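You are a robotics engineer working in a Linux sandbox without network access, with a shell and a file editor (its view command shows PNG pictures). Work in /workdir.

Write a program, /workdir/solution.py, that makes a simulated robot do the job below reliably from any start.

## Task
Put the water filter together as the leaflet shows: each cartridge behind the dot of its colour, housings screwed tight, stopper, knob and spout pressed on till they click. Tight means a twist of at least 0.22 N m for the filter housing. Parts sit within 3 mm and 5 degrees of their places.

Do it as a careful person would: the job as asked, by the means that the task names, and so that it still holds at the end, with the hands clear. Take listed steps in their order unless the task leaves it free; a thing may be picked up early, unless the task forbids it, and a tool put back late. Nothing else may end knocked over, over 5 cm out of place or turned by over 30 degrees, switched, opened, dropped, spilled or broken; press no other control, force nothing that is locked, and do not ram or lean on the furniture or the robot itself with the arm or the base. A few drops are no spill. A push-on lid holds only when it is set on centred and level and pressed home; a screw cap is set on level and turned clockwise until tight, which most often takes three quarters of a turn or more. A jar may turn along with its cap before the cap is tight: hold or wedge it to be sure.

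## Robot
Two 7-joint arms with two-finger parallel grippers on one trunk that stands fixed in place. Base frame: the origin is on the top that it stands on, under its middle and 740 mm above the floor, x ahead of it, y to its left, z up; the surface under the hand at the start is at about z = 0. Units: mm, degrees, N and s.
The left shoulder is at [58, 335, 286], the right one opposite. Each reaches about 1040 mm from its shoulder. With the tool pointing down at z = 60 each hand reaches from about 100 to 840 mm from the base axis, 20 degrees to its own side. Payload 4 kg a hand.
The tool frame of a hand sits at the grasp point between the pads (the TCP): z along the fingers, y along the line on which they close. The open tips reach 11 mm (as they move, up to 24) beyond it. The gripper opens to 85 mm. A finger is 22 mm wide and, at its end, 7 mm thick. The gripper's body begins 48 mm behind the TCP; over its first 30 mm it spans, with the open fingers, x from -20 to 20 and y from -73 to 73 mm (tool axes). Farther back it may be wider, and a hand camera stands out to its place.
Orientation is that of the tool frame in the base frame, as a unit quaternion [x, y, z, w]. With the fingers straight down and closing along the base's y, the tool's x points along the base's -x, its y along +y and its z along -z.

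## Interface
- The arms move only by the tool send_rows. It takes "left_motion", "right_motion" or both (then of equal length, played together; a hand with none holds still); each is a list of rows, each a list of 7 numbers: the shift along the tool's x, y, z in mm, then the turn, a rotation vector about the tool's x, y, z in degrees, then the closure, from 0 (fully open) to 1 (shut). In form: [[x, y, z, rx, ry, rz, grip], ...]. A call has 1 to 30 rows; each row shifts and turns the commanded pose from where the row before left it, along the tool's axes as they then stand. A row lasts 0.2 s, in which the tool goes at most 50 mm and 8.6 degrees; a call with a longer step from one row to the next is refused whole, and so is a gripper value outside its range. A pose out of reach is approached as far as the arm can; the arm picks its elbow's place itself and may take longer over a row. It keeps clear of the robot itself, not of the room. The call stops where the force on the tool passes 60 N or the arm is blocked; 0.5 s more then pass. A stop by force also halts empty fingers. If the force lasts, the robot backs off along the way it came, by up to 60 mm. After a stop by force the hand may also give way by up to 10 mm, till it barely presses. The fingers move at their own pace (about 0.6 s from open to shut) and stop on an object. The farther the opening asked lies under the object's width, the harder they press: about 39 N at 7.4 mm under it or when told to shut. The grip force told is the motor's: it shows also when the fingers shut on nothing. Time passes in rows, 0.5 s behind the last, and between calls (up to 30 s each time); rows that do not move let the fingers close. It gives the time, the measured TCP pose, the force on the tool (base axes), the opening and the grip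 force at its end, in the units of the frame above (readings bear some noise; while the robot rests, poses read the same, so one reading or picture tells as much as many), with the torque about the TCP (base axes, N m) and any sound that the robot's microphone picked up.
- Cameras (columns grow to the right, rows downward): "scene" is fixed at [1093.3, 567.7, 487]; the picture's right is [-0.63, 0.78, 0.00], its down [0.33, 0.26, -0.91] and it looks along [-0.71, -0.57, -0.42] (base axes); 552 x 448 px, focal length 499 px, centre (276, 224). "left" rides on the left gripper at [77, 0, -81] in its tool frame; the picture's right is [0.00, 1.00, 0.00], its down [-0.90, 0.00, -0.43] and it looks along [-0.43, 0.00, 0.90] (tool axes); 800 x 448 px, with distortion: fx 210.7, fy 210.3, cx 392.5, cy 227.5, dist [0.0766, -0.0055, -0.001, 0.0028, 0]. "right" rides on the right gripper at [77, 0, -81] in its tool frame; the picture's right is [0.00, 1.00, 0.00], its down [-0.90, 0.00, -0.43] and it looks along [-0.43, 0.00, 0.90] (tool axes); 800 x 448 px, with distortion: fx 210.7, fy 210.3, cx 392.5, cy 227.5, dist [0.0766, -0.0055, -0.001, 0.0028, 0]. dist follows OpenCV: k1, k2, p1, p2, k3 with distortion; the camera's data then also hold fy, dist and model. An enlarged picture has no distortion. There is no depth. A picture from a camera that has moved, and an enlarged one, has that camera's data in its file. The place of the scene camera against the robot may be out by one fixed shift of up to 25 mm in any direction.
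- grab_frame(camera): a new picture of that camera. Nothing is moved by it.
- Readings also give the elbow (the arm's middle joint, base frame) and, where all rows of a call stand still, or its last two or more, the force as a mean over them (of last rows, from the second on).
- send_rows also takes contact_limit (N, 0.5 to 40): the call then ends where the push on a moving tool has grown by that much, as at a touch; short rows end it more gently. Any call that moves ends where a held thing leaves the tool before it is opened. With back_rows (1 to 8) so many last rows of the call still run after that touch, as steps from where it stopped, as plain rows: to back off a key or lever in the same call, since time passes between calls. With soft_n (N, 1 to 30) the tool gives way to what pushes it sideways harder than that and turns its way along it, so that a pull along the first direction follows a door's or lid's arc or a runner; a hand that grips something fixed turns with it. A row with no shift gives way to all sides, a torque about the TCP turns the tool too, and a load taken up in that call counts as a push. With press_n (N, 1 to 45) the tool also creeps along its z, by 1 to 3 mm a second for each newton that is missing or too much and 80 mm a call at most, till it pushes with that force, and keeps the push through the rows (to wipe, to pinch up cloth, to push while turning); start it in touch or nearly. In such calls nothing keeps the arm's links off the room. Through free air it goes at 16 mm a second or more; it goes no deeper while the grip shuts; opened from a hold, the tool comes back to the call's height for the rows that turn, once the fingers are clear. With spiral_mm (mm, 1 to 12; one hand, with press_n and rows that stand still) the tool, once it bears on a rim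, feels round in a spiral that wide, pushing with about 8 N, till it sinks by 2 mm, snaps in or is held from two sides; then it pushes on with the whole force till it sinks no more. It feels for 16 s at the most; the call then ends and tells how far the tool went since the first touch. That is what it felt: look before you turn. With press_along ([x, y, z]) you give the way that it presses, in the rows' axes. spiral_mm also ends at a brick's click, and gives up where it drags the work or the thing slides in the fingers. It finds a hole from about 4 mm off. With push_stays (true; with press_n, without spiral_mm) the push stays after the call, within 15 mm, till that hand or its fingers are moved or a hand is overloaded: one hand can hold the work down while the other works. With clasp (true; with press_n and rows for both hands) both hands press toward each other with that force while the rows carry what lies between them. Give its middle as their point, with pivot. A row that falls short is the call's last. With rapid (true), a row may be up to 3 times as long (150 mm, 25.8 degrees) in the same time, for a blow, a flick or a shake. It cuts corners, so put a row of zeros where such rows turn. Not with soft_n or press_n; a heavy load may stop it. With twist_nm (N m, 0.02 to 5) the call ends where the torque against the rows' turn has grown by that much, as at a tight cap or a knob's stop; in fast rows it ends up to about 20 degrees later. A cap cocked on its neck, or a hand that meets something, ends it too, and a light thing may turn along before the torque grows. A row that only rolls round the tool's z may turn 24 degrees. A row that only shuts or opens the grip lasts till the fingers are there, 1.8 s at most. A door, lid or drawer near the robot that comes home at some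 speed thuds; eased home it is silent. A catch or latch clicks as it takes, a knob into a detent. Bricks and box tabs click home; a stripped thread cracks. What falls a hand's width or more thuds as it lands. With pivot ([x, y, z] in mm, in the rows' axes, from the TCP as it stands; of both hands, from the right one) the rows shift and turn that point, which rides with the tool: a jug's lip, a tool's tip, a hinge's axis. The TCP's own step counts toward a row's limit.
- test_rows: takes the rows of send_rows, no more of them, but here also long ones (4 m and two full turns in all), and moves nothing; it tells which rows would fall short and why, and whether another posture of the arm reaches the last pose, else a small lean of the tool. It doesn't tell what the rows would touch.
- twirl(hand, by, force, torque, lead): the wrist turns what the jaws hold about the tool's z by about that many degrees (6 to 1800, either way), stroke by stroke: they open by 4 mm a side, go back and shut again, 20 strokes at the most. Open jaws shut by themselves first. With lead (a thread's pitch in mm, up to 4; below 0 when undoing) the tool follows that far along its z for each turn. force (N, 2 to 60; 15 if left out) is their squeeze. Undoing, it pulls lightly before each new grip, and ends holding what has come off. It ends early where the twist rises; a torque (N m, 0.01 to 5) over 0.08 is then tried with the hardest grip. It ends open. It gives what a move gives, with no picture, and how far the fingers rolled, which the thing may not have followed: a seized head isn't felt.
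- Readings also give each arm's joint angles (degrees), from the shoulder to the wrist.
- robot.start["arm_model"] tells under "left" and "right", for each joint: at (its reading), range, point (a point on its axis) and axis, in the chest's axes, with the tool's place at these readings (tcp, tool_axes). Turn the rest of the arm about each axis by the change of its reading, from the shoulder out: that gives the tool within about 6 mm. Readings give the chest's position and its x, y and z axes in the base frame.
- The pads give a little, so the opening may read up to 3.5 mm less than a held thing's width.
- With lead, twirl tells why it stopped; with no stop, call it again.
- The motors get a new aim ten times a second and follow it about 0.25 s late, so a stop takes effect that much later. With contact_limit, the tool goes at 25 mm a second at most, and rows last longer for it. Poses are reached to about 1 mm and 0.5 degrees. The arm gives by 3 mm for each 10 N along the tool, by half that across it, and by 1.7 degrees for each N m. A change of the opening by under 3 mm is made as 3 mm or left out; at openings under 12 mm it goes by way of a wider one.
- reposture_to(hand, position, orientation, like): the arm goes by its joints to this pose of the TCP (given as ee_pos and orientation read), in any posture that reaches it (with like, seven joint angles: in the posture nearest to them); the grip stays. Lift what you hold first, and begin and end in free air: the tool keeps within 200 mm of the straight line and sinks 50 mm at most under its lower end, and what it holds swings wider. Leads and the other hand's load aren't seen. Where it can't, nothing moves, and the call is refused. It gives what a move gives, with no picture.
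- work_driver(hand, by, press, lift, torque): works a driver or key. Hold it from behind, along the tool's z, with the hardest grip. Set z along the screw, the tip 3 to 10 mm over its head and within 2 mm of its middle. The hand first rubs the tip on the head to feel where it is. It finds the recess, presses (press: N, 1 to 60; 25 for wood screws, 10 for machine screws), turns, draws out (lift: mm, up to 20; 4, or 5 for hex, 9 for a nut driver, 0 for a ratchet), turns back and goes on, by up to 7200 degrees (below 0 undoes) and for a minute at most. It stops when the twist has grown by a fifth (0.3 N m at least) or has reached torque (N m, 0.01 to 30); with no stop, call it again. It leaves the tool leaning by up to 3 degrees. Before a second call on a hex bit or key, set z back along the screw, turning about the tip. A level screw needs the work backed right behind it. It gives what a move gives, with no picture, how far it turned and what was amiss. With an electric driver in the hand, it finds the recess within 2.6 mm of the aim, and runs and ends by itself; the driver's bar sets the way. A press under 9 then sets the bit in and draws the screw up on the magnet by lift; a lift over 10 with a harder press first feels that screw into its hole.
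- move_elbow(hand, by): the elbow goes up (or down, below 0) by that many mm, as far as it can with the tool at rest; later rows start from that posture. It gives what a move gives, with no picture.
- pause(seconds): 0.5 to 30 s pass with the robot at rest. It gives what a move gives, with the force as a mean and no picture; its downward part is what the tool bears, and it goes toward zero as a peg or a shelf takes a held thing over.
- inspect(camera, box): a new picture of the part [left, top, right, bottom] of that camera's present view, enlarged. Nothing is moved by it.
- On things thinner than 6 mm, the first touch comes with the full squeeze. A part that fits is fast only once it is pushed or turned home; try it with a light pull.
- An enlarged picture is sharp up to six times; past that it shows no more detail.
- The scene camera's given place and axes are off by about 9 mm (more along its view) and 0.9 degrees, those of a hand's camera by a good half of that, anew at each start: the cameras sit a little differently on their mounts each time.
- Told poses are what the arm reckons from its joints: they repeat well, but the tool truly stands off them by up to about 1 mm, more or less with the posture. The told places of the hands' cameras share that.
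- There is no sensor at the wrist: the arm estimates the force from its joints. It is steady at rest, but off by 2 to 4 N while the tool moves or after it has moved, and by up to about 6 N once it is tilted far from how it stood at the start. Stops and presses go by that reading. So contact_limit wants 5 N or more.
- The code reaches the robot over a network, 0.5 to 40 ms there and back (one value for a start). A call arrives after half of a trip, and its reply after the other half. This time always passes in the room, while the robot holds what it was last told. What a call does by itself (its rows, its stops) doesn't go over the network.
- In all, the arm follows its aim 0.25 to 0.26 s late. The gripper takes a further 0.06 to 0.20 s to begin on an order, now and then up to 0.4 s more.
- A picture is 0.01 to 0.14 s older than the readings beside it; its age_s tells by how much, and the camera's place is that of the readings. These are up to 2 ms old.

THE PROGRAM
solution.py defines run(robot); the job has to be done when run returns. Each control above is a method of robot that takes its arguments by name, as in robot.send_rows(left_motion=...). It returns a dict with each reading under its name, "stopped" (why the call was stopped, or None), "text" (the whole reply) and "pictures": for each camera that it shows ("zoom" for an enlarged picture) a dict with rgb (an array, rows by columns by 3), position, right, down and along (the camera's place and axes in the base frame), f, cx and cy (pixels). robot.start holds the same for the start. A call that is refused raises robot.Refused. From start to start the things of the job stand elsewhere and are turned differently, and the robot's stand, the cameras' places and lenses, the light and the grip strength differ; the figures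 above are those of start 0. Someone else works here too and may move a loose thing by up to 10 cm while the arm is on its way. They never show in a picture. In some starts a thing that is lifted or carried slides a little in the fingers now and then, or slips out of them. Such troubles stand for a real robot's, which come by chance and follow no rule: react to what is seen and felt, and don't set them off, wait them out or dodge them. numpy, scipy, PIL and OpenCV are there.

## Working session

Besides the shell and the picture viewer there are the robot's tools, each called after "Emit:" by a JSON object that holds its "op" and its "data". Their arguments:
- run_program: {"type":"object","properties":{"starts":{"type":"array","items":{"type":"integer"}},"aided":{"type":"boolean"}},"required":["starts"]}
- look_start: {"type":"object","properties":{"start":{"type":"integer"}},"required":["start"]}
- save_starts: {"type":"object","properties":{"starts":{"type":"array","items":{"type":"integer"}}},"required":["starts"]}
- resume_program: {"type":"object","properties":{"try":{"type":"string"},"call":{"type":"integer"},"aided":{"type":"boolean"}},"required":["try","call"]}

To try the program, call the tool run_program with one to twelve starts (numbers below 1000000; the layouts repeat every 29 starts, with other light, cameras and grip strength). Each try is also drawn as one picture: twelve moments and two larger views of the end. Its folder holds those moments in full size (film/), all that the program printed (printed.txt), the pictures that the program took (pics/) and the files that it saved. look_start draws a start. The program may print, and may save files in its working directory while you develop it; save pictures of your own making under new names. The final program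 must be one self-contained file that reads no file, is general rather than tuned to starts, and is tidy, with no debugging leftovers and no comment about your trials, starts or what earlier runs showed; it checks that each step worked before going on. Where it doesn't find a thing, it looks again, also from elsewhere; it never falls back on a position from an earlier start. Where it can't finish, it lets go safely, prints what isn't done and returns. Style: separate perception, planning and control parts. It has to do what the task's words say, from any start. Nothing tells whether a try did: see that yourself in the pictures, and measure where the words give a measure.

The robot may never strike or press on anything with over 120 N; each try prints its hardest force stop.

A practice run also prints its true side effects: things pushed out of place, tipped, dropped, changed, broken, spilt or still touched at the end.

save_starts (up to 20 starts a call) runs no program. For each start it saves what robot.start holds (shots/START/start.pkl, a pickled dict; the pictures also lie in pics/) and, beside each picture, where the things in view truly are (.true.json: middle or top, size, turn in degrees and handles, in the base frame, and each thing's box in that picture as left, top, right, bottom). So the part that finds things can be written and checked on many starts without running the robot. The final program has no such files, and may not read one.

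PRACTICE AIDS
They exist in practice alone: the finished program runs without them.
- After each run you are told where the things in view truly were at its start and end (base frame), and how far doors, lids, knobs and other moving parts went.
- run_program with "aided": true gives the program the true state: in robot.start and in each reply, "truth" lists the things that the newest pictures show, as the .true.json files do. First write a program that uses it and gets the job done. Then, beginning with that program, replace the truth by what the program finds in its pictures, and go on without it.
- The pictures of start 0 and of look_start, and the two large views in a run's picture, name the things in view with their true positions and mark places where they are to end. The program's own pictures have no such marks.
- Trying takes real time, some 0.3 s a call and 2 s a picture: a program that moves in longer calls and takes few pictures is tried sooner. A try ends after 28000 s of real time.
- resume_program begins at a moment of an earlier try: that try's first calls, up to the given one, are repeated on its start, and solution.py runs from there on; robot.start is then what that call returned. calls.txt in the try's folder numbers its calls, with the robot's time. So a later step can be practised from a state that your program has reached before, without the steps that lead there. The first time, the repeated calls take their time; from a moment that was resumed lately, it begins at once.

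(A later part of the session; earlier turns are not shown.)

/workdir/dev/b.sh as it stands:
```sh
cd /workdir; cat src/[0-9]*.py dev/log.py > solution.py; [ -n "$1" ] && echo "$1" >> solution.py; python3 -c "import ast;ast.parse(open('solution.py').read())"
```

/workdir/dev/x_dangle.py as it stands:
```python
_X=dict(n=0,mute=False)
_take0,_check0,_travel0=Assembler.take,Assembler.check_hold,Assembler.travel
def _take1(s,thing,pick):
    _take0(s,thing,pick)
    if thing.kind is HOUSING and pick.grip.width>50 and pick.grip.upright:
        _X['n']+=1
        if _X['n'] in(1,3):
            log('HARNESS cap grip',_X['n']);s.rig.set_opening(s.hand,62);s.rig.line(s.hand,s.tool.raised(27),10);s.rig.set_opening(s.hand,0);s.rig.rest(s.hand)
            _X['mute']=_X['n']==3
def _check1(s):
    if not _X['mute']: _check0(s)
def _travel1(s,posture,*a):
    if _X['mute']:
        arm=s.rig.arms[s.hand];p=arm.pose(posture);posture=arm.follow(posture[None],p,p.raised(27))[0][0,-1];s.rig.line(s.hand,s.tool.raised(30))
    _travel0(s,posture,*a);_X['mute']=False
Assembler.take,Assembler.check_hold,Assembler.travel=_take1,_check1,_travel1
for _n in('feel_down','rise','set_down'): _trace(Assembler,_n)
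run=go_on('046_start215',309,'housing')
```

```bash
cd /workdir && cat src/42_handling.py src/50_job.py
```

```text
# ======================================================================
# Control: picking, placing and fastening
# ======================================================================

TOUCH = 8.0                             # N, ends a guarded move
PRESS_FORCES = (18, 24, 30, 37, 45)     # N, tried in turn till a part clicks
TIGHT = 0.45                            # N m, twice what a housing needs
THREAD_PITCH = 3.0
EMPTY = 3.0                             # an opening under this has nothing in it
DANGLE = 40.0                           # how much lower a thing may hang once it has slid to the fingertips


@dataclass
class Hold:
    """A thing in the hand: its pose in the tool frame, and where it was taken from."""
    thing: Thing
    grip: Grip
    pose: Pose
    source: Pose
    dangles: bool = False       # it has slid so far that the fingers pinch some other part of it

    @property
    def shifted(self):
        """Whether the thing has slid or tilted too far to be turned by this grip."""
        distance, angle = self.pose.gap(self.grip.pose.inv())
        return distance > 7 or angle > 1.5


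class Fitter(Scout):
    """Handles the parts."""

    def __init__(self, robot):
        super().__init__(robot)
        self.hold, self.last_seen = None, {}

    def move(self, target, stride=30.0, **options):
        stopped = self.rig.line(self.hand, target, stride, **options)
        self.check_hold()
        if stopped and "contact_limit" not in options:
            raise Trouble(stopped)
        return stopped

    def forget(self, thing, point):
        """Marks a thing as one that has to be looked for, first about a point."""
        thing.pose, thing.examined, self.last_seen[thing] = None, False, point

    def lose(self, thing, point, why):
        self.forget(thing, point)
        raise Trouble(f"the {thing.kind.name} {why}")

    def check_hold(self):
        """Tells by the opening whether the held thing is gone, or has slid far and still hangs in the fingers."""
        hold, rig = self.hold, self.rig
        if not hold or rig.width(self.hand) >= (EMPTY if hold.dangles else max(hold.grip.width - 8, EMPTY)):
            return
        rig.rest(self.hand, 4)
        if rig.width(self.hand) < EMPTY:
            self.hold = None
            self.lose(hold.thing, self.tool.p, "slipped out of the fingers")
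        hold.dangles, hold.pose = True, hold.pose.shifted(-DANGLE * self.tool.R[2])
        raise Trouble(f"the {hold.thing.kind.name} has slid to the fingertips")

    def back_off(self):
        """Takes the empty hand into free air, and well up where a lost part may be near it."""
        tool, spheres, planner = self.tool, hand_spheres(self.rig.width(self.hand)), self.planner()
        unsure = tool.p[2] < 210 and not all(thing.pose for thing in self.last_seen)
        if unsure or planner.hand_clearance([tool], spheres)[0] < FREE_AIR:
            way = planner.way_out(tool, spheres, [-tool.z, EZ], 70 if unsure else 30)
            self.move(tool.shifted(way[0] if way else -70 * tool.z), 5, contact_limit=20)

    def reach_for(self, thing, pick):
        """Brings the open fingers about a thing, looking from afar and from near."""
        rig, hand, grip = self.rig, self.hand, pick.grip
        thing.pose = pick.source
        rig.set_opening(hand, grip.opening)
        self.travel(pick.posture)
        rig.rest(hand)
        if self.scene.review([rig.wide_view(hand)], thing):
            raise Trouble("something has been moved")
        views = [self.confirm(thing, [], 7)]
        aim = thing.pose @ grip.pose
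        self.move(aim.shifted(pick.approach))
        for back in (24, 8, 0):
            if self.move(aim.backed(back), 4, contact_limit=TOUCH) and self.tool.gap(aim)[0] > 2.5:
                self.lose(thing, thing.middle, "was met by the fingers too early")
        self.confirm(thing, views, 4)
        aim = thing.pose @ grip.pose
        if self.tool.gap(aim)[0] > 1.5:
            self.move(aim, 2, contact_limit=TOUCH)

    def confirm(self, thing, views, tolerance):
        """Takes a close look at a thing that is about to be gripped, and returns that view."""
        before = thing.middle
        view = self.study(thing, views)
        if view is None:
            self.lose(thing, before, "is not where it was")
        if np.linalg.norm(thing.middle - before) > tolerance:
            raise Trouble(f"the {thing.kind.name} is a little off where it was")
        return view

    def straddle(self, ring, grip):
        """Brings the fingertips well down about a ring's thin wall, edging it over a gap if there is one near."""
        shove = plan_shove(self.planner(without=ring), ring.pose, grip)
        self.move((ring.pose @ grip.pose).backed(-1.6), 1.5)
        self.rig.set_opening(self.hand, RING_OPENING)
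        if shove is not None and shove.any():
            ring.pose = ring.pose.shifted(shove)
            self.move(self.tool.shifted(shove), 2)
        self.move((ring.pose @ grip.pose).backed(-RING_SINK), 1, contact_limit=6)

    def take(self, thing, pick):
        rig, hand, grip = self.rig, self.hand, pick.grip
        self.reach_for(thing, pick)
        if thing.kind is RING:
            self.straddle(thing, grip)
        rig.set_opening(hand, 0)
        rig.rest(hand)
        if abs(rig.width(hand) - grip.width + 0.5) > 3.5:
            rig.set_opening(hand, grip.opening)
            self.lose(thing, thing.middle, "is not between the fingers as it should be")
        residual = (self.tool.inv() @ thing.pose @ grip.pose).p * [1, 0, 1]
        self.hold = Hold(thing, grip, grip.pose.inv().shifted(residual), thing.pose)
        if thing.origin is None:
            thing.origin = thing.middle

    def lift(self, pick):
        """Lifts the held thing clear; tells whether it came, which a part that is fast does not."""
        start = self.tool
        try:
            caught = self.move(start.shifted(unit(pick.lift) * 14), 1.5, contact_limit=TOUCH)
            self.move(start if caught else start.shifted(pick.lift), 20)
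        except Trouble:
            if self.hold and self.hold.dangles:
                self.feel_down(start)
            raise
        return not caught

    def study_hold(self, freely):
        """Measures how far the held thing has slid and, `freely` or where it seems to have moved, how it leans."""
        hold, tool, kind = self.hold, self.tool, self.hold.thing.kind
        prior, across = tool @ hold.pose, tool.R[:, 1]
        view = self.rig.close_view(self.hand, prior.apply(kind.hull), 16)
        axes = np.c_[unit(np.cross(across, prior.z)), across, prior.z]
        if kind is RING:
            spreads = [[1.0, 1.0, 0.15, 0.2, 0.2, 0], [2.0, 2.0, 1.0, 3.0, 5.0, 0]]
        else:
            spreads = [[0.12, 0.12, slide, 0.08, 0.08, 0.08] for slide in (1.5, 6)] + [[2.5, 0.3, 4, 0.4, 3, 0.5]]
        best, least = prior, PRESENT
        for spread in spreads:
            if spread is spreads[-1] and not freely and least > GOOD + 0.04 and best.gap(prior)[0] < 2.5:
                break
            pose, quality = fit_closely(kind, [view], prior, spread, axes)
            if quality > least:
                best, least = pose, quality + 0.04
        hold.pose = tool.inv() @ best

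    def carry(self, targets):
        """Brings the held thing over the easiest of the targets."""
        hold, kind = self.hold, self.hold.thing.kind
        planner = self.planner(without=hold.thing)
        placement = plan_placement(planner, self.scene.thing_solids(hold.thing), kind, hold.grip, targets, planner.now)
        if placement is None:
            raise Trouble(f"no way to set the {kind.name} down there")
        try:
            self.travel(placement.posture, laden(kind, hold.pose, hold.grip.width), hold.thing)
        finally:
            self.check_hold()
        self.move((placement.target @ hold.pose.inv()).shifted(placement.hover))
        return placement

    def lower(self, placement, first_touch, tolerance):
        """Lowers the held thing till it bears on something, feeling for the opening if it stops on a rim.

        `first_touch` tells how far above its target it may first meet anything, `tolerance` how far it may stay.
        """
        hold, kind, rig = self.hold, self.hold.thing.kind, self.rig
        for attempt in range(3):
            self.study_hold(freely=attempt > 0)
            aim = placement.target @ hold.pose.inv()

            def height():
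                return self.tool.p[2] - aim.p[2]

            self.move(aim.shifted(placement.hover))
            tips_below = max(0, -hold.pose.local(EZ * fingertip(0))[2]) if kind is RING else 0
            stages = [first_touch + 20, first_touch + 6] + ([18, 8] if first_touch > 30 else [])
            stages += [min(tips_below, 5.5) if kind is RING else -5]
            for stage in stages:
                if self.move(aim.raised(min(stage, placement.hover[2])), 2 if stage is stages[-1] else 5,
                             contact_limit=TOUCH):
                    break
            if first_touch > 5 and 1.5 < height() < 20:
                rig.push(self.hand, 10, soft_n=3)
            if first_touch > 5 and tolerance < height() < 20:
                rig.push(self.hand, 10, spiral_mm=5)
            self.check_hold()
            if height() < max(tolerance, tips_below + 2):
                return
            self.move(self.tool.raised(placement.hover[2] - height()), 15)
        raise Trouble(f"the {kind.name} does not go down into its place")

    def let_go(self, pose, retreat):
        """Releases the held thing, which is at a pose, and draws back."""
        hold, self.hold = self.hold, None
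        hold.thing.pose = pose
        if self.rig.width(self.hand) < hold.grip.release - 3:
            self.rig.set_opening(self.hand, hold.grip.release)
        start = self.tool
        self.move(start.shifted(unit(retreat) * 12), 4)
        self.move(start.shifted(retreat), 20)

    def feel_down(self, lowest=None):
        """Lowers a thing whose pose in the hand is in doubt till it touches, and lets it go there."""
        self.rig.line(self.hand, lowest or self.tool.raised(-self.tool.p[2]), 2, contact_limit=TOUCH)
        self.forget(self.hold.thing, self.tool.p)
        self.let_go(None, -70 * self.tool.z)

    def set_down(self, targets):
        if self.hold.dangles:
            self.carry([target.raised(DANGLE) for target in targets])
            return self.feel_down()
        placement = self.carry(targets)
        self.lower(placement, 0, 8 if abs(placement.target.z[2]) > 0.9 else 30)
        self.let_go(placement.target, placement.retreat)

    def nudge(self, thing, shifts):
        """Pushes a thing that cannot be gripped where it lies by one of the shifts; it then has to be looked for."""
        hands = self.hand, other_hand(self.hand)
        plans = ((hand, plan_push(self.planner(hand, thing), thing, shifts)) for hand in hands)
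        hand, plan = next(((hand, plan) for hand, plan in plans if plan), (None, None))
        if not plan:
            self.lose(thing, thing.middle, "can be neither gripped nor pushed")
        posture, start, stroke = plan
        self.use(hand)
        self.rig.set_opening(hand, 0)
        self.travel(posture)
        if not (self.move(start.raised(12), 5, contact_limit=TOUCH) or self.move(start, 2, contact_limit=TOUCH)):
            self.move(start.shifted(stroke), 2, contact_limit=TOUCH)
            self.move(self.tool.shifted(-3 * unit(stroke)), 2)
        self.lose(thing, thing.middle + stroke, "had to be pushed")

    def press_home(self):
        """Pushes down ever harder; tells whether something clicked."""
        before = self.rig.clicks
        for force in PRESS_FORCES:
            self.rig.push(self.hand, force, soft_n=3)
            if self.rig.clicks > before:
                return True
        return False

    def press_from_above(self, thing, seat):
        """Presses a loose part home with the shut fingertips; tells whether it clicked."""
        top = seat.loose.apply(EZ * (thing.kind.hull[:, 2].max() + fingertip(0)))
        planner = self.planner(without=thing)
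        tools = [Pose(top, R) for R in [tool_down(yaw) for yaw in range(0, 360, 15)]]
        options = [(planner.posture([tool.raised(50), tool]), tool) for tool, room
                   in zip(tools, planner.hand_clearance(tools, hand_spheres(0))) if room > 8]
        options = [(*found, tool) for found, tool in options if found]
        if not options:
            raise Trouble(f"no way to press on the {thing.kind.name}")
        _, posture, tool = min(options, key=lambda option: option[0])
        self.rig.set_opening(self.hand, 0)
        self.travel(posture)
        self.move(tool.raised(10), 20)
        before = self.rig.clicks
        self.move(tool.raised(-4), 2, contact_limit=TOUCH)
        clicked = self.rig.clicks > before or self.press_home()
        self.move(tool.raised(70), 15)
        self.rig.set_opening(self.hand, FULL_OPENING)
        return clicked

    def screw_tight(self):
        """Turns the held housing till the twist is high enough; tells whether it got there."""
        rig, hand = self.rig, self.hand
        for by in (1000, 400):
            stopped = rig.twirl(hand, by=by, force=40, torque=TIGHT, lead=THREAD_PITCH)
            if stopped:
                break
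        roll = rig.joints()[hand][6]
        rig.roll(hand, (roll.clip(-140, 140) - roll) * rig.arms[hand].signs[6])
        return "torque" in str(stopped)

    def resting_places(self):
        """Where the held thing may be set down, as lists of poses: where it came from, else on the table nearby."""
        thing, source = self.hold.thing, self.hold.source
        spots = [Pose(spot) @ resting(thing.kind, source.R) for spot in spare_spots(self.scene, thing, source.p)]
        return [[source]] + [[pose.turned(turn(EZ, yaw), pose.p) for yaw in range(0, 360, 30)] for pose in spots]

    def rise(self):
        """Takes the hand with what it holds straight up into free air."""
        hold = self.hold
        spheres = laden(hold.thing.kind, hold.pose, hold.grip.width)
        way = self.planner(without=hold.thing).way_out(self.tool, spheres, [EZ], 0)
        self.move(self.tool.shifted(way[0] if way else EZ * 100), 3, contact_limit=15)

    def put_away(self):
        """Sets whatever the hand holds down safely and takes the hand into free air."""
        for targets in self.resting_places() if self.hold else []:
            try:
                if self.hold:
                    self.rise()
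                    self.set_down(targets)
            except Trouble as trouble:
                print("Could not put it there:", trouble)
        if self.hold:
            self.feel_down()
        self.back_off()


# ======================================================================
# The job
# ======================================================================

ATTEMPTS = 24
ARM_CHANGE, SETBACK = 9.0, 12.0     # what a plan costs more with the other arm, and with a grip that has failed
FASTENED = (KNOB, STOPPER, HOUSING, SPOUT)


class Assembler(Fitter):
    """Fills the base's seats in the leaflet's order."""

    def __init__(self, robot):
        super().__init__(robot)
        self.steps, self.setbacks, self.trying = [], Counter(), None

    def plan(self, thing, options, goals):
        def surcharge(hand, grip):
            return ARM_CHANGE * (hand != self.hand) + SETBACK * self.setbacks[thing, hand, grip]

        planners = {hand: self.planner(hand, thing) for hand in (self.hand, other_hand(self.hand))}
        return plan_transfer(planners, surcharge, self.scene.thing_solids(thing), thing, options, goals)

    def plan_mounting(self, thing, seat):
        """A transfer to the seat; a housing is taken by its top, the spout from above or else by its collar."""
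        options = GRIPS[thing.kind]
        if thing.kind is SPOUT:
            by_collar = [grip for grip in options if grip.width > 15]
            return (self.plan(thing, [grip for grip in options if grip.upright], [[seat.loose]])
                    or not seat.holds(thing) and self.plan(thing, by_collar, [[seat.loose], spins(seat.loose)]))
        if thing.kind is HOUSING:
            options = [grip for grip in options if grip.pose.z[2] < -0.85]
        return self.plan(thing, options, [spins(seat.loose)])

    def plan_regrip(self, thing, seat):
        """A transfer to a spare spot, if possible to a pose from which the thing can then be brought to its seat."""
        def handy(targets):
            present, thing.pose = thing.pose, targets[0]
            onward = self.plan_mounting(thing, seat)
            thing.pose = present
            return onward

        spots = spare_spots(self.scene, thing, thing.middle * [1, 1, 0])
        upright = [spins(Pose(spot)) for spot in spots if thing.kind not in (STOPPER, SPOUT)]
        flat = laid_flat(thing, spots, seat.attempts)
        choices = chain([list(filter(handy, upright))], ([way] for way in filter(handy, flat)), [upright, flat])
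        return next(filter(None, (self.plan(thing, GRIPS[thing.kind], goals) for goals in choices if goals)), None)

    def advance(self, seat):
        """Takes a step toward filling a seat: finds a lost part, tightens one, brings one, or lays one handier."""
        things = [thing for thing in self.scene.of_kind(seat.kind) if not thing.mounted]
        for thing in things:
            if not thing.pose:
                self.seek(thing, self.last_seen.get(thing, self.scene.base.p))
                return self.audit()
        things.sort(key=lambda thing: np.linalg.norm(thing.middle - seat.home.apply(thing.kind.middle))
                    + 1000 * (abs(thing.pose.z[2]) < 0.9 and thing.kind is not RING))
        if seat.kind is HOUSING and seat.holds(things[0]):
            return self.tighten(things[0], seat)
        if seat.kind not in FASTENED and seat.holds(things[0]):
            return seat.fill(things[0])
        off_centre = (seat.home.p - things[0].middle) * [1, 1, 0]
        if seat.kind is RING and np.linalg.norm(off_centre) < 19:
            return self.nudge(things[0], [off_centre + unit(off_centre)])
        for thing in things:
            plan = self.plan_mounting(thing, seat)
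            if plan:
                return self.mount(thing, seat, *plan)
        for thing in things:
            plan = self.plan_regrip(thing, seat)
            if plan:
                return self.regrip(thing, *plan)
        thing = things[0]
        spots = spare_spots(self.scene, thing, thing.middle * [1, 1, 0])
        toward_spots = [40 * unit((spot - thing.middle) * [1, 1, 0]) for spot in spots]
        return self.nudge(thing, roomier_shifts(self.scene.solids(thing)[1:], thing) + toward_spots)

    def seize(self, thing, hand, pick):
        self.trying = thing, hand, pick.grip
        self.use(hand)
        self.take(thing, pick)

    def regrip(self, thing, hand, pick, targets):
        self.seize(thing, hand, pick)
        if not self.lift(pick):
            self.let_go(thing.pose, pick.approach)
            raise Trouble(f"the {thing.kind.name} is caught on something")
        self.set_down(targets)
        thing.pose = thing.pose.raised(-thing.pose.apply(thing.kind.hull)[:, 2].min())

    def mount(self, thing, seat, hand, pick, targets):
        """Brings a thing to its seat and fastens it, unless that takes another grip."""
        kind, seated = thing.kind, seat.holds(thing)
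        self.seize(thing, hand, pick)
        if not self.lift(pick):
            self.let_go(thing.pose, pick.approach)
            if not seated:
                raise Trouble(f"the {kind.name} is caught on something")
            return self.approve(thing, seat, True)
        placement, clicks = self.carry(targets), self.rig.clicks
        self.lower(placement, seat.mouth.p[2] - seat.loose.p[2], 8 if kind is RING else 3.2)
        fast = self.rig.clicks > clicks
        if (kind in (HOUSING, SPOUT) and not pick.grip.upright) or (kind is HOUSING and self.hold.shifted):
            return self.let_go(placement.target, placement.retreat)
        if kind is HOUSING:
            fast = self.screw_tight()
        elif kind is SPOUT:
            fast = fast or self.press_home()
        self.let_go(placement.target, placement.retreat)
        if kind in (KNOB, STOPPER):
            fast = fast or self.press_from_above(thing, seat)
        return self.approve(thing, seat, fast)

    def tighten(self, thing, seat):
        """Grips a housing that stands on its seat from above and screws it down."""
        plan = self.plan(thing, [grip for grip in GRIPS[HOUSING] if grip.upright], None)
        if not plan:
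            raise Trouble("no way to turn the housing")
        hand, pick, _ = plan
        self.seize(thing, hand, pick)
        fast = self.screw_tight()
        self.let_go(thing.pose, pick.approach)
        self.approve(thing, seat, fast)

    def approve(self, thing, seat, fast):
        """Counts a seat as filled if the part is seen in its place and, where it has to be, is fast."""
        if not self.sits_home(thing, seat, PRESENT if thing.kind in FASTENED else GOOD):
            self.lose(thing, seat.home.p, "does not sit in its place")
        if not fast and thing.kind in FASTENED:
            raise Trouble(f"the {thing.kind.name} is not fast yet")
        seat.fill(thing)

    def audit(self):
        """Checks that the rings and cartridges, which are not fastened, still sit where nothing covers them yet."""
        seats = [seat for step, covers in zip(self.steps[1:3], self.steps[2:4]) for seat, cover in zip(step, covers)
                 if seat.part and not cover.part]
        if seats and self.go_look(self.viewpoints(self.hand, self.scene.base.apply([-25, 15, DECK]), 330)):
            view = self.rig.wide_view(self.hand)
            for seat in seats:
                if self.scene.in_sight(view, seat.part) and not self.sits_home(seat.part, seat, PRESENT):
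                    print(f"The {seat.name} has left its place.")
                    self.forget(seat.part, seat.home.p)
                    seat.part.mounted, seat.part = False, None

    def open_seats(self):
        """The empty seats of the first step that has any."""
        return next(filter(None, ([seat for seat in step if not seat.part] for step in self.steps)), [])

    def next_seat(self):
        """An open seat on which a loose part waits, else the one that has been tried least."""
        def taken(seat):
            return any(thing.pose and seat.holds(thing) for thing in self.scene.of_kind(seat.kind))

        return min(self.open_seats(), key=lambda seat: seat.attempts - 3 * taken(seat))

    def assemble(self):
        dots = self.get_to_know()
        self.steps = leaflet_steps(self.scene.base, dots)
        self.fill_seats()

    def fill_seats(self):
        while self.open_seats():
            step, seat, self.trying = self.open_seats(), self.next_seat(), None
            if seat.attempts >= ATTEMPTS:
                raise Hopeless(f"gave up on the {seat.name}")
            seat.attempts += 1
            try:
                self.advance(seat)
            except Trouble as trouble:
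                print(f"{seat.name}: {trouble}")
                self.setbacks[self.trying] += 1
                self.put_away()
            if all(other.part for other in step):
                self.audit()

    def leave(self):
        """Lets go of everything and takes the hands clear."""
        if self.hand:
            self.put_away()
            self.park()


def run(robot):
    assembler = Assembler(robot)
    for stage in (assembler.assemble, assembler.leave):
        try:
            stage()
        except Exception as trouble:
            print("Stopped:", trouble)
    undone = [seat.name for step in assembler.steps for seat in step if not seat.part]
    if not assembler.steps:
        print("Not done: nothing is mounted.")
    else:
        print("Not done: " + ", ".join(undone) + "." if undone else "The filter is put together.")
```

```bash
cd /workdir && cat src/23_scene.py src/41_looking.py
```

```text
# ======================================================================
# Perception: the things on the table
# ======================================================================

# Areas are given by their low and high corner in the base's frame.
TABLE_AREA = np.array([[-640, -440], [640, 380]])
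KIT_AREA = np.array([[-600, -360], [600, 240]])
LEAFLET_AREA = np.array([[-100, 40], [200, 260]])
BASE_AREA = np.array([[-179, -59], [179, 59]])

SURE, LIKELY, POSSIBLE = 0.5, 0.33, 0.15    # how well a thing matches in wide pictures
GOOD, PRESENT = 0.48, 0.28                  # and in close ones


@dataclass(eq=False)
class Thing:
    """One thing of the kit; its pose is None while it is not known."""
    kind: Kind
    pose: Pose = None
    quality: float = 0.0
    mounted: bool = False
    examined: bool = False      # whether close pictures have ruled out other ways it might lie
    origin: np.ndarray = None   # where its middle was when it was first gripped

    @property
    def solids(self):
        return [solid.placed(self.pose) for solid in self.kind.solids]

    @property
    def middle(self):
        return self.pose.apply(self.kind.middle)

    def overlaps(self, solids):
        """Whether the thing's core lies in one of the solids."""
        core = filling(self.kind) if self.kind is RING else np.vstack([filling(self.kind), self.kind.middle])
        return (clearance(solids, self.pose.apply(core)[:, None], 0.0) < -1).mean() > 0.2


def resting(kind, R, level=0.0):
    """Pose of a thing turned by R that rests on a level, its middle over the origin."""
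    return Pose([*-(R @ kind.middle)[:2], level - (kind.hull @ R[2]).min()], R)


def standing(kind, level=0.0):
    yaws = {LEAFLET: range(-18, 19, 3), BLOCK: range(0, 180, 6), BOARD: range(0, 180, 4), SPOUT: range(0, 360, 15)}
    return [resting(kind, turn(EZ, yaw), level) for yaw in yaws.get(kind, [0])]


def fallen(kind, level=0.0):
    """The ways in which a thing may lie."""
    if kind is RING:
        return []
    if kind is SPOUT:
        return [resting(kind, turn(EZ, yaw) @ turn(EY, 90 + slope) @ turn(EZ, side * roll), level)
                for yaw in range(0, 360, 12) for slope, roll in ((6, 90), (8, 116), (-6, 90)) for side in (1, -1)]
    slope = {HOUSING: 1.2, STOPPER: 0.0}.get(kind, 0.0)
    rests = [resting(kind, turn(EZ, yaw) @ turn(EY, 90 + slope), level)
             for yaw in range(0, 180 if kind.reversible else 360, 15)]
    return rests + [resting(kind, turn(EX, 180), level)] * (not kind.reversible)


def leaning(kind, level):
    """The ways in which a thing may lean on another."""
    tilts = (20, 35, 50, 70) if kind is RING else (30, 55, 72) + (108, 125, 150) * (not kind.reversible)
    return [resting(kind, turn(EZ, yaw) @ turn(EY, tilt) @ turn(EZ, roll), level)
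            for yaw in range(0, 360, 15) for tilt in tilts for roll in ((0,) if kind.round else (90, -90))]


def level_under(point, solids):
    """The height of the first solid that lies under a point."""
    heights = np.arange(point[2], -2, -0.5)
    plumb = point * [1, 1, 0] + heights[:, None] * EZ
    return heights[(clearance(solids, plumb[:, None], 0.0) < 0).argmax()] if len(heights) else 0.0


def leans(pose):
    return 0.2 < abs(pose.z[2]) <= 0.998


def freedom(kind, pose, sideways):
    """Spread and axes for `fit` of a thing that rests on something, known to `sideways` mm."""
    if abs(pose.z[2]) > 0.998 or kind is LEAFLET:
        return [sideways, sideways, 0.7, 0.3, 0.3, 0 if kind.round else 1.5 * sideways], np.eye(3)
    level, spin = unit(np.cross(EZ, pose.z)), 0 if kind.round else 3
    spread = [1, 1, 1, 2.5, spin, 2.5] if leans(pose) else [1, 1, 0.6, 1, spin, 1.5]
    return sideways * np.array(spread), np.c_[level, pose.z, np.cross(level, pose.z)]


def meet(area, other):
    return bool((other[0] < area[1]).all() and (area[0] < other[1]).all())


def best_views(views, point):
    """The few views that show a point largest and most from above."""
    return sorted(views, key=lambda view: view.pixel_size(point) / unit(view.pose.p - point)[2] ** 2
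                  + 99 * (not view.sees(point[None])[0]))[:4]


def rate(kind, views, pose, solids):
    """The thing that fits wide views best near a pose."""
    views = best_views(views, pose.apply(kind.middle))
    pose, quality = fit(kind, views, pose, *freedom(kind, pose, 3.0), solids, coarse=4.0)
    return Thing(kind, pose, quality * colour_share(kind, views, pose))


def identify(rivals, views, solids):
    """The thing that fits close views best near any of some rival matches, or lying flat in the place of the first."""
    kind, first = rivals[0].kind, rivals[0]

    def refit(pose):
        match = Thing(kind, *fit_closely(kind, views, pose, *freedom(kind, pose, 3.0), solids))
        match.quality = 0 if match.overlaps(solids) else match.quality - 0.04 * leans(pose)
        if kind is STOPPER:     # the rings and the drain's washer have outlines much like its own
            match.quality *= ramp(colour_share(kind, views, match.pose, (0, 0.75)), 0.6, 0.9)
        return match

    poses = [rival.pose for rival in rivals[:4]]
    if kind in (KNOB, STOPPER):
        spot = Pose([*first.middle[:2], level_under(first.middle, solids)])
        rests = [rate(kind, views, spot @ rest, solids) for rest in standing(kind) + fallen(kind)]
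        poses += [rest.pose for rest in sorted(rests, key=lambda rest: -rest.quality)[:4]]
    if kind is HOUSING:         # it looks much the same end for end
        flipped = first.pose @ Pose(EZ * kind.hull[:, 2].max(), turn(EX, 180))
        shifts = (0,) if abs(flipped.z[2]) > 0.998 else range(-18, 19, 6)
        poses.append(max((rate(kind, views, flipped.backed(by), solids) for by in shifts),
                         key=lambda match: match.quality).pose)
    poses += [first.pose.turned(turn(EX, 4), first.middle)] * bool(abs(first.pose.z[2]) > 0.998)
    return max(map(refit, poses), key=lambda match: match.quality)


def distinct(things, solids):
    """The things, best first, without those that take up the room of a solid or of a better one."""
    kept = []
    for thing in sorted(things, key=lambda thing: -thing.quality):
        if not thing.overlaps(solids + [solid for other in kept for solid in other.solids]):
            kept.append(thing)
    return kept


class Scene:
    """What is known of the table: the base's pose, the things about it and the pictures they were found in."""

    def __init__(self, base):
        self.base, self.things, self.views = base, [Thing(kind) for kind in KIT], []

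    def of_kind(self, kind):
        return [thing for thing in self.things if thing.kind is kind]

    def solids(self, without=None):
        return room_solids(self.base) + self.thing_solids(without)

    def thing_solids(self, without=None):
        return [solid for thing in self.things if thing.pose and thing is not without for solid in thing.solids]

    def around(self, point, reach):
        return self.base.local(point)[:2] + np.array([[-reach], [reach]])

    def haunts(self, kind, area):
        """Where and how a kind of thing may rest in an area, likeliest first, as (area, rests)."""
        if kind not in LEVELS:
            yield LEAFLET_AREA if kind is LEAFLET else area, standing(kind)
            return
        holder, level = HOLDERS.get(kind, (None, 0.0))
        for thing in self.of_kind(holder):
            if thing.pose and meet(area, self.around(thing.middle, 119)):
                yield self.around(thing.middle, 119), standing(kind, level)
        yield area, standing(kind)
        yield area, fallen(kind)
        if meet(area, BASE_AREA):
            yield BASE_AREA, standing(kind, LEVELS[kind][1]) + standing(kind, DECK) + fallen(kind, DECK)
        for thing in self.of_kind(BOARD) + self.of_kind(BLOCK):
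            if thing.pose and meet(area, self.around(thing.middle, 119)):
                top = thing.kind.hull[:, 2].max()
                yield self.around(thing.middle, 119), standing(kind, top) + fallen(kind, top)

    def matches(self, kind, views, area, rests, count):
        """The best few matches of a kind of thing in an area, where no known thing is."""
        solids, known = self.solids(), [thing.middle for thing in self.of_kind(kind) if thing.pose]
        found = [Thing(kind, pose) for _, pose in (search(kind, views, self.base, area, rests, 40) if rests else [])]
        found = [match for match in found if not match.overlaps(solids)
                 and all(np.linalg.norm((match.middle - middle) * [1, 1, 0.5]) > 18 for middle in known)]
        return [rate(kind, views, match.pose, solids) for match in found[:count]]

    def find(self, things, views, area, least=LIKELY):
        """Searches an area for those of some like things that are missing; tells whether all are found."""
        kind, missing, solids, found = things[0].kind, [thing for thing in things if not thing.pose], self.solids(), []
        for haunt in self.haunts(kind, area):
            if sum(match.quality > SURE for match in found) >= len(missing):
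                break
            found = distinct(found + self.matches(kind, views, *haunt, 3 + 2 * len(missing)), solids)
        for thing, match in zip(missing, found):
            if match.quality > least:
                thing.pose, thing.quality = match.pose, match.quality
        return all(thing.pose for thing in missing)

    def merit(self, thing, match):
        """How good a match for a lost part is, less what the survey showed there while the part was elsewhere."""
        origins = [other.origin for other in self.of_kind(thing.kind) if other.origin is not None]
        if thing.origin is None or np.linalg.norm(origins - match.middle, axis=1).min() < 30:
            return match.quality
        return match.quality - 0.5 * rate(thing.kind, self.views, match.pose, room_solids(self.base)).quality

    def guesses(self, thing, views, area):
        """The places in an area where a lost part may be, likeliest first, each as a list of rival matches."""
        kind, solids, places = thing.kind, self.solids(), []
        haunts = [*self.haunts(kind, area), (area, leaning(kind, 3))]
        haunts += [(BASE_AREA, leaning(kind, DECK))] * meet(area, BASE_AREA)
        found = [match for haunt in haunts for match in self.matches(kind, views, *haunt, 4)]
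        for match in sorted(found, key=lambda match: -match.quality):
            if match.quality > POSSIBLE and not match.overlaps(solids):
                rivals = next((place for place in places if np.linalg.norm(place[0].middle - match.middle) < 45), None)
                if rivals:
                    rivals.append(match)
                else:
                    places.append([match])
        return sorted(places, key=lambda place: -self.merit(thing, place[0]))

    def survey(self, views):
        """Searches the table for whatever is missing; the spout, which is slow to match, first by its block."""
        self.views = views
        for kind in dict.fromkeys(KIT):
            things, block = self.of_kind(kind), self.of_kind(BLOCK)[0]
            if not (kind is SPOUT and block.pose and self.find(things, views, self.around(block.middle, 119))):
                self.find(things, views, KIT_AREA)
        for view in views:
            view.maps.clear()

    def in_sight(self, view, thing):
        """Whether a view would show most of a thing, large enough to tell it."""
        points = thing.pose.apply(outline(thing.kind, thing.pose, view.pose.p, 60)[0])
        shown = view.sees(points) & unhidden(points, view.pose.p, self.thing_solids(thing))
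        return shown.mean() > 0.75 and view.pixel_size(thing.middle) < 1.9

    def review(self, views, without=None):
        """Follows loose things that the views show to have moved; tells whether any has."""
        moved = False
        for thing in self.things:
            if thing is without or thing.mounted or not thing.pose or thing.kind is LEAFLET:
                continue
            showing = [view for view in views if self.in_sight(view, thing)]
            if showing and rate(thing.kind, showing, thing.pose, self.solids(thing)).quality < 0.4 * LIKELY:
                before, thing.pose = thing.pose, None
                self.find([thing], views, self.around(before.p, 119), SURE)
                thing.pose = thing.pose or before
                moved |= thing.pose.gap(before)[0] > 5
        return moved

    def is_bare(self, point, radius):
        """Whether the survey saw the table about a point, and the blue hose does not run there."""
        patch = point + np.vstack([circle(radius * share, 24) for share in (0.3, 0.65, 1.0)])
        views = [view for view in self.views if view.sees(patch).all()]
        blue = [sample(view.colour("blue"), view.project(patch)).mean() for view in views]
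        return bool(blue) and min(blue) < 0.03


# ======================================================================
# Control: moving about and looking
# ======================================================================

# Looks at the base's marks: place along the base, the camera's distance from it, the tool's pitch.
MARK_LOOKS = ((0, 390, 0), (0, 390, 0), (-60, 280, 20), (60, 300, -15), (30, 270, 0), (-30, 320, 25))


class Scout:
    """Moves one arm at a time through free air, the other parked, and keeps the scene up to date."""

    def __init__(self, robot):
        self.rig, self.scene, self.hand, self.unseen = Rig(robot), None, None, []

    @property
    def tool(self):
        return self.rig.pose(self.hand)

    def planner(self, hand=None, without=None):
        """A planner for a hand, with the other one where it will be while this one works."""
        hand, joints, solids = hand or self.hand, self.rig.joints(), self.scene.solids(without) + self.unseen
        if hand != self.hand:
            joints[self.hand] = Planner(self.rig.arms, joints, self.hand, solids).parking()
        return Planner(self.rig.arms, joints, hand, solids)

    def travel(self, posture, spheres=None, without=None):
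        spheres = hand_spheres(self.rig.width(self.hand)) if spheres is None else spheres
        for _ in range(4):
            route = self.planner(without=without).route(posture, spheres, patience=6)
            if route is None:
                break
            for waypoint in route:
                stopped = self.rig.swing(self.hand, waypoint)
                if stopped:
                    raise Trouble(stopped)
                if waypoint is not route[-1] and np.abs(self.rig.joints()[self.hand] - waypoint).max() > 8:
                    break
            else:
                return
        raise Trouble(f"no clear way for the {self.hand} arm")

    def park(self):
        self.travel(self.planner().parking())

    def use(self, hand):
        if hand != self.hand:
            self.park()
            self.hand = hand

    def viewpoints(self, hand, point, distance, used_yaws=(), apart=120, pitches=(0, 20, -15)):
        """Tool poses from which a hand's camera looks at a point, turned well away from some yaws."""
        focus = self.rig.mounts[hand].apply(EZ * distance)
        turns = [tool_down(yaw, pitch) for yaw in range(0, 360, 20) for pitch in pitches
                 if all(abs((yaw - used + 180) % 360 - 180) >= apart for used in used_yaws)]
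        tools = [Pose(point - R @ focus, R) for R in turns]
        return [tool for tool in tools if tool.p[2] > 170]

    def go_look(self, tools):
        """Takes the hand, opened, to the easiest of some poses; tells whether it got there."""
        found = tools and self.planner().best_view(tools)
        if not found:
            return False
        try:
            self.travel(found[0], hand_spheres(FULL_OPENING))
        except Trouble as trouble:
            print("Could not look from there:", trouble)
            return False
        self.rig.set_opening(self.hand, FULL_OPENING)
        return True

    def vantages(self, point, distance, count):
        """Takes a camera to look at a point from `count` sides, the other hand's where need be; yields the hand."""
        yaws = []
        for hand in (self.hand, other_hand(self.hand)):
            while len(yaws) < count:
                tools = (self.viewpoints(hand, point, distance, yaws)
                         or self.viewpoints(hand, point, distance + 50, yaws))
                if not tools or not self.planner(hand).best_view(tools):
                    break
                self.use(hand)
                if not self.go_look(tools):
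                    break
                yaws.append(heading(-self.tool.R[:, 0]))
                yield hand

    def look_at(self, point, distance, count):
        return [self.rig.wide_view(hand) for hand in self.vantages(point, distance, count)]

    def find_base(self):
        """Finds the base roughly, lifting the hands for a wider view if need be."""
        base = find_base(list(self.rig.lenses.values()))
        for _ in range(2):
            if base is None:
                for hand in HANDS:
                    self.rig.line(hand, self.rig.pose(hand).shifted([-30, 0, 70]), contact_limit=15)
                base = find_base([self.rig.wide_view(hand) for hand in HANDS])
        if base is None:
            raise Trouble("the filter's base is nowhere to be seen")
        return base

    def look_about(self):
        """Takes close shots of the base's marks from all sides and wide shots of the table; returns both lists."""
        base, rig, hand, close, wide, yaws = self.scene.base, self.rig, self.hand, [], [], []
        marks = np.array([[*mark, DECK] for mark, _ in MARKS])
        rims = base.apply(marks[:, None] + circle(15, 4))

        def shows_marks(tool):
            return replace(rig.lenses[hand], pose=rig.camera(hand, tool)).sees(rims).all(1).sum() >= 4

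        for x, distance, pitch in MARK_LOOKS:
            for apart in (120, 55, 25, 0):
                tools = self.viewpoints(hand, base.apply([x, -40, DECK]), distance, yaws, apart, [pitch])
                if self.go_look([tool for tool in tools if shows_marks(tool)]):
                    yaws.append(heading(-self.tool.R[:, 0]))
                    close.append(rig.close_shot(hand, base.apply(marks), 65))
                    wide += [rig.wide_shot(hand)] if distance > 350 else []
                    break
        for x in (-300, 300):
            if self.go_look(self.viewpoints(hand, base.apply([x, -60, 0]), 400)):
                wide.append(rig.wide_shot(hand))
        return close, wide

    def calibrate(self):
        """Measures the base's pose and the errors of arms and cameras; returns wide views of the table."""
        rig, scene, close, wide = self.rig, self.scene, [], []
        for hand in HANDS:
            self.use(hand)
            for shots, more in zip((close, wide), self.look_about()):
                shots += more
        for search in (True, True, False):
            scene.base, rig.calibrations, seen = adjust(close, scene.base, rig.calibrations, search)
        if min(seen.values()) < 10:
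            raise Trouble("the base's marks are not to be made out")
        for hand, calibration in rig.calibrations.items():
            views = [calibration.view(shot) for shot in wide if shot.hand == hand]
            calibration.gains = white_balance(views, scene.base)
        return [rig.calibrations[shot.hand].view(shot) for shot in wide]

    def get_to_know(self):
        """Finds the base and all things; returns the colours of the dots."""
        scene = self.scene = Scene(self.find_base())
        leaflet_room = Solid(scene.base @ Pose([50, 250, 135]), (320, 170, 135))
        self.unseen = [leaflet_room, Solid(Pose(EZ * 70), (2000, 2000, 70))]
        self.hand = "right"
        views = self.calibrate()
        scene.survey(views)
        if not all(thing.pose for thing in scene.things):
            scene.survey(views + self.look_everywhere())
        self.unseen = [] if scene.of_kind(LEAFLET)[0].pose else [leaflet_room]
        return read_dots(views, scene.base)

    def look_everywhere(self):
        return [view for x, y in ((-330, 0), (-200, -200), (0, 0), (120, -200), (330, -30))
                for view in self.look_at(self.scene.base.apply([x, y, 0]), 350, 1)]

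    def sightings(self, thing, near):
        """Yields what close looks make of each place where a lost part may be, first about a point, then anywhere."""
        scene, views = self.scene, []
        for area in (scene.around(near, 179), TABLE_AREA):
            views += self.look_everywhere() if area is TABLE_AREA else self.look_at(near * [1, 1, 0], 340, 2)
            scene.review(views)
            for rivals in scene.guesses(thing, views, area)[:3] if views else []:
                points = np.vstack([rival.pose.apply(thing.kind.hull) for rival in rivals[:4]])
                close = [self.rig.close_view(hand, points) for hand in self.vantages(rivals[0].middle, 290, 2)]
                if close:
                    yield identify(rivals, close, scene.solids())

    def seek(self, thing, near):
        """Finds a part that is not where it was."""
        best, merit = None, 0.75 * PRESENT
        for _ in range(3):
            for sighting in self.sightings(thing, near):
                if sighting.quality > PRESENT + 0.05 and self.scene.merit(thing, sighting) > merit:
                    best, merit = sighting, self.scene.merit(thing, sighting)
                if merit > GOOD:
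                    break
            if best:
                thing.pose, thing.examined = best.pose, True
                return
            self.use(other_hand(self.hand))
        raise Hopeless(f"a {thing.kind.name} is nowhere to be seen")

    def study(self, thing, views=()):
        """Refits a resting thing in a new close picture, along with earlier ones; returns it, or None if it's gone."""
        kind, hiders = thing.kind, self.scene.solids(thing)
        view = self.rig.close_view(self.hand, thing.pose.apply(kind.hull))
        pose, quality = fit_closely(kind, [view], thing.pose, *freedom(kind, thing.pose, 2.5), hiders)
        if quality < (PRESENT if views or thing.examined else GOOD):
            return None
        if views and np.linalg.norm(pose.apply(kind.middle) - thing.middle) < 4:
            pose, _ = fit_closely(kind, [*views, view], pose, *freedom(kind, pose, 2.0), hiders)
        thing.pose = pose
        return view

    def sits_home(self, thing, seat, least):
        """Whether a new picture shows a thing at its final place on a seat."""
        kind = thing.kind
        view = self.rig.close_view(self.hand, seat.home.apply(kind.hull))
        pose, quality = fit_closely(kind, [view], seat.home, [0.6, 0.6, 3, 1, 1, 0 if kind.round else 3], np.eye(3),
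                                    self.scene.solids(thing))
        distance, angle = seat.home.gap(pose)
        return quality > least and distance < (6 if kind is RING else 3.5) and angle < 4.5
```

```bash
cd /workdir && cat b.sh log.py x_dangle.py | head -230; ls; cat runs/051_start231/calls.txt | cut -c1-110 | sed -n '1,3p'
```

```text
bak
dev
pics
runs
shots
solution.py
src
start0
1 3.1 s reposture_to
2 5.6 s reposture_to
3 7.7 s reposture_tocat: b.sh: No such file or directory
cat: log.py: No such file or directory
cat: x_dangle.py: No such file or directory
```

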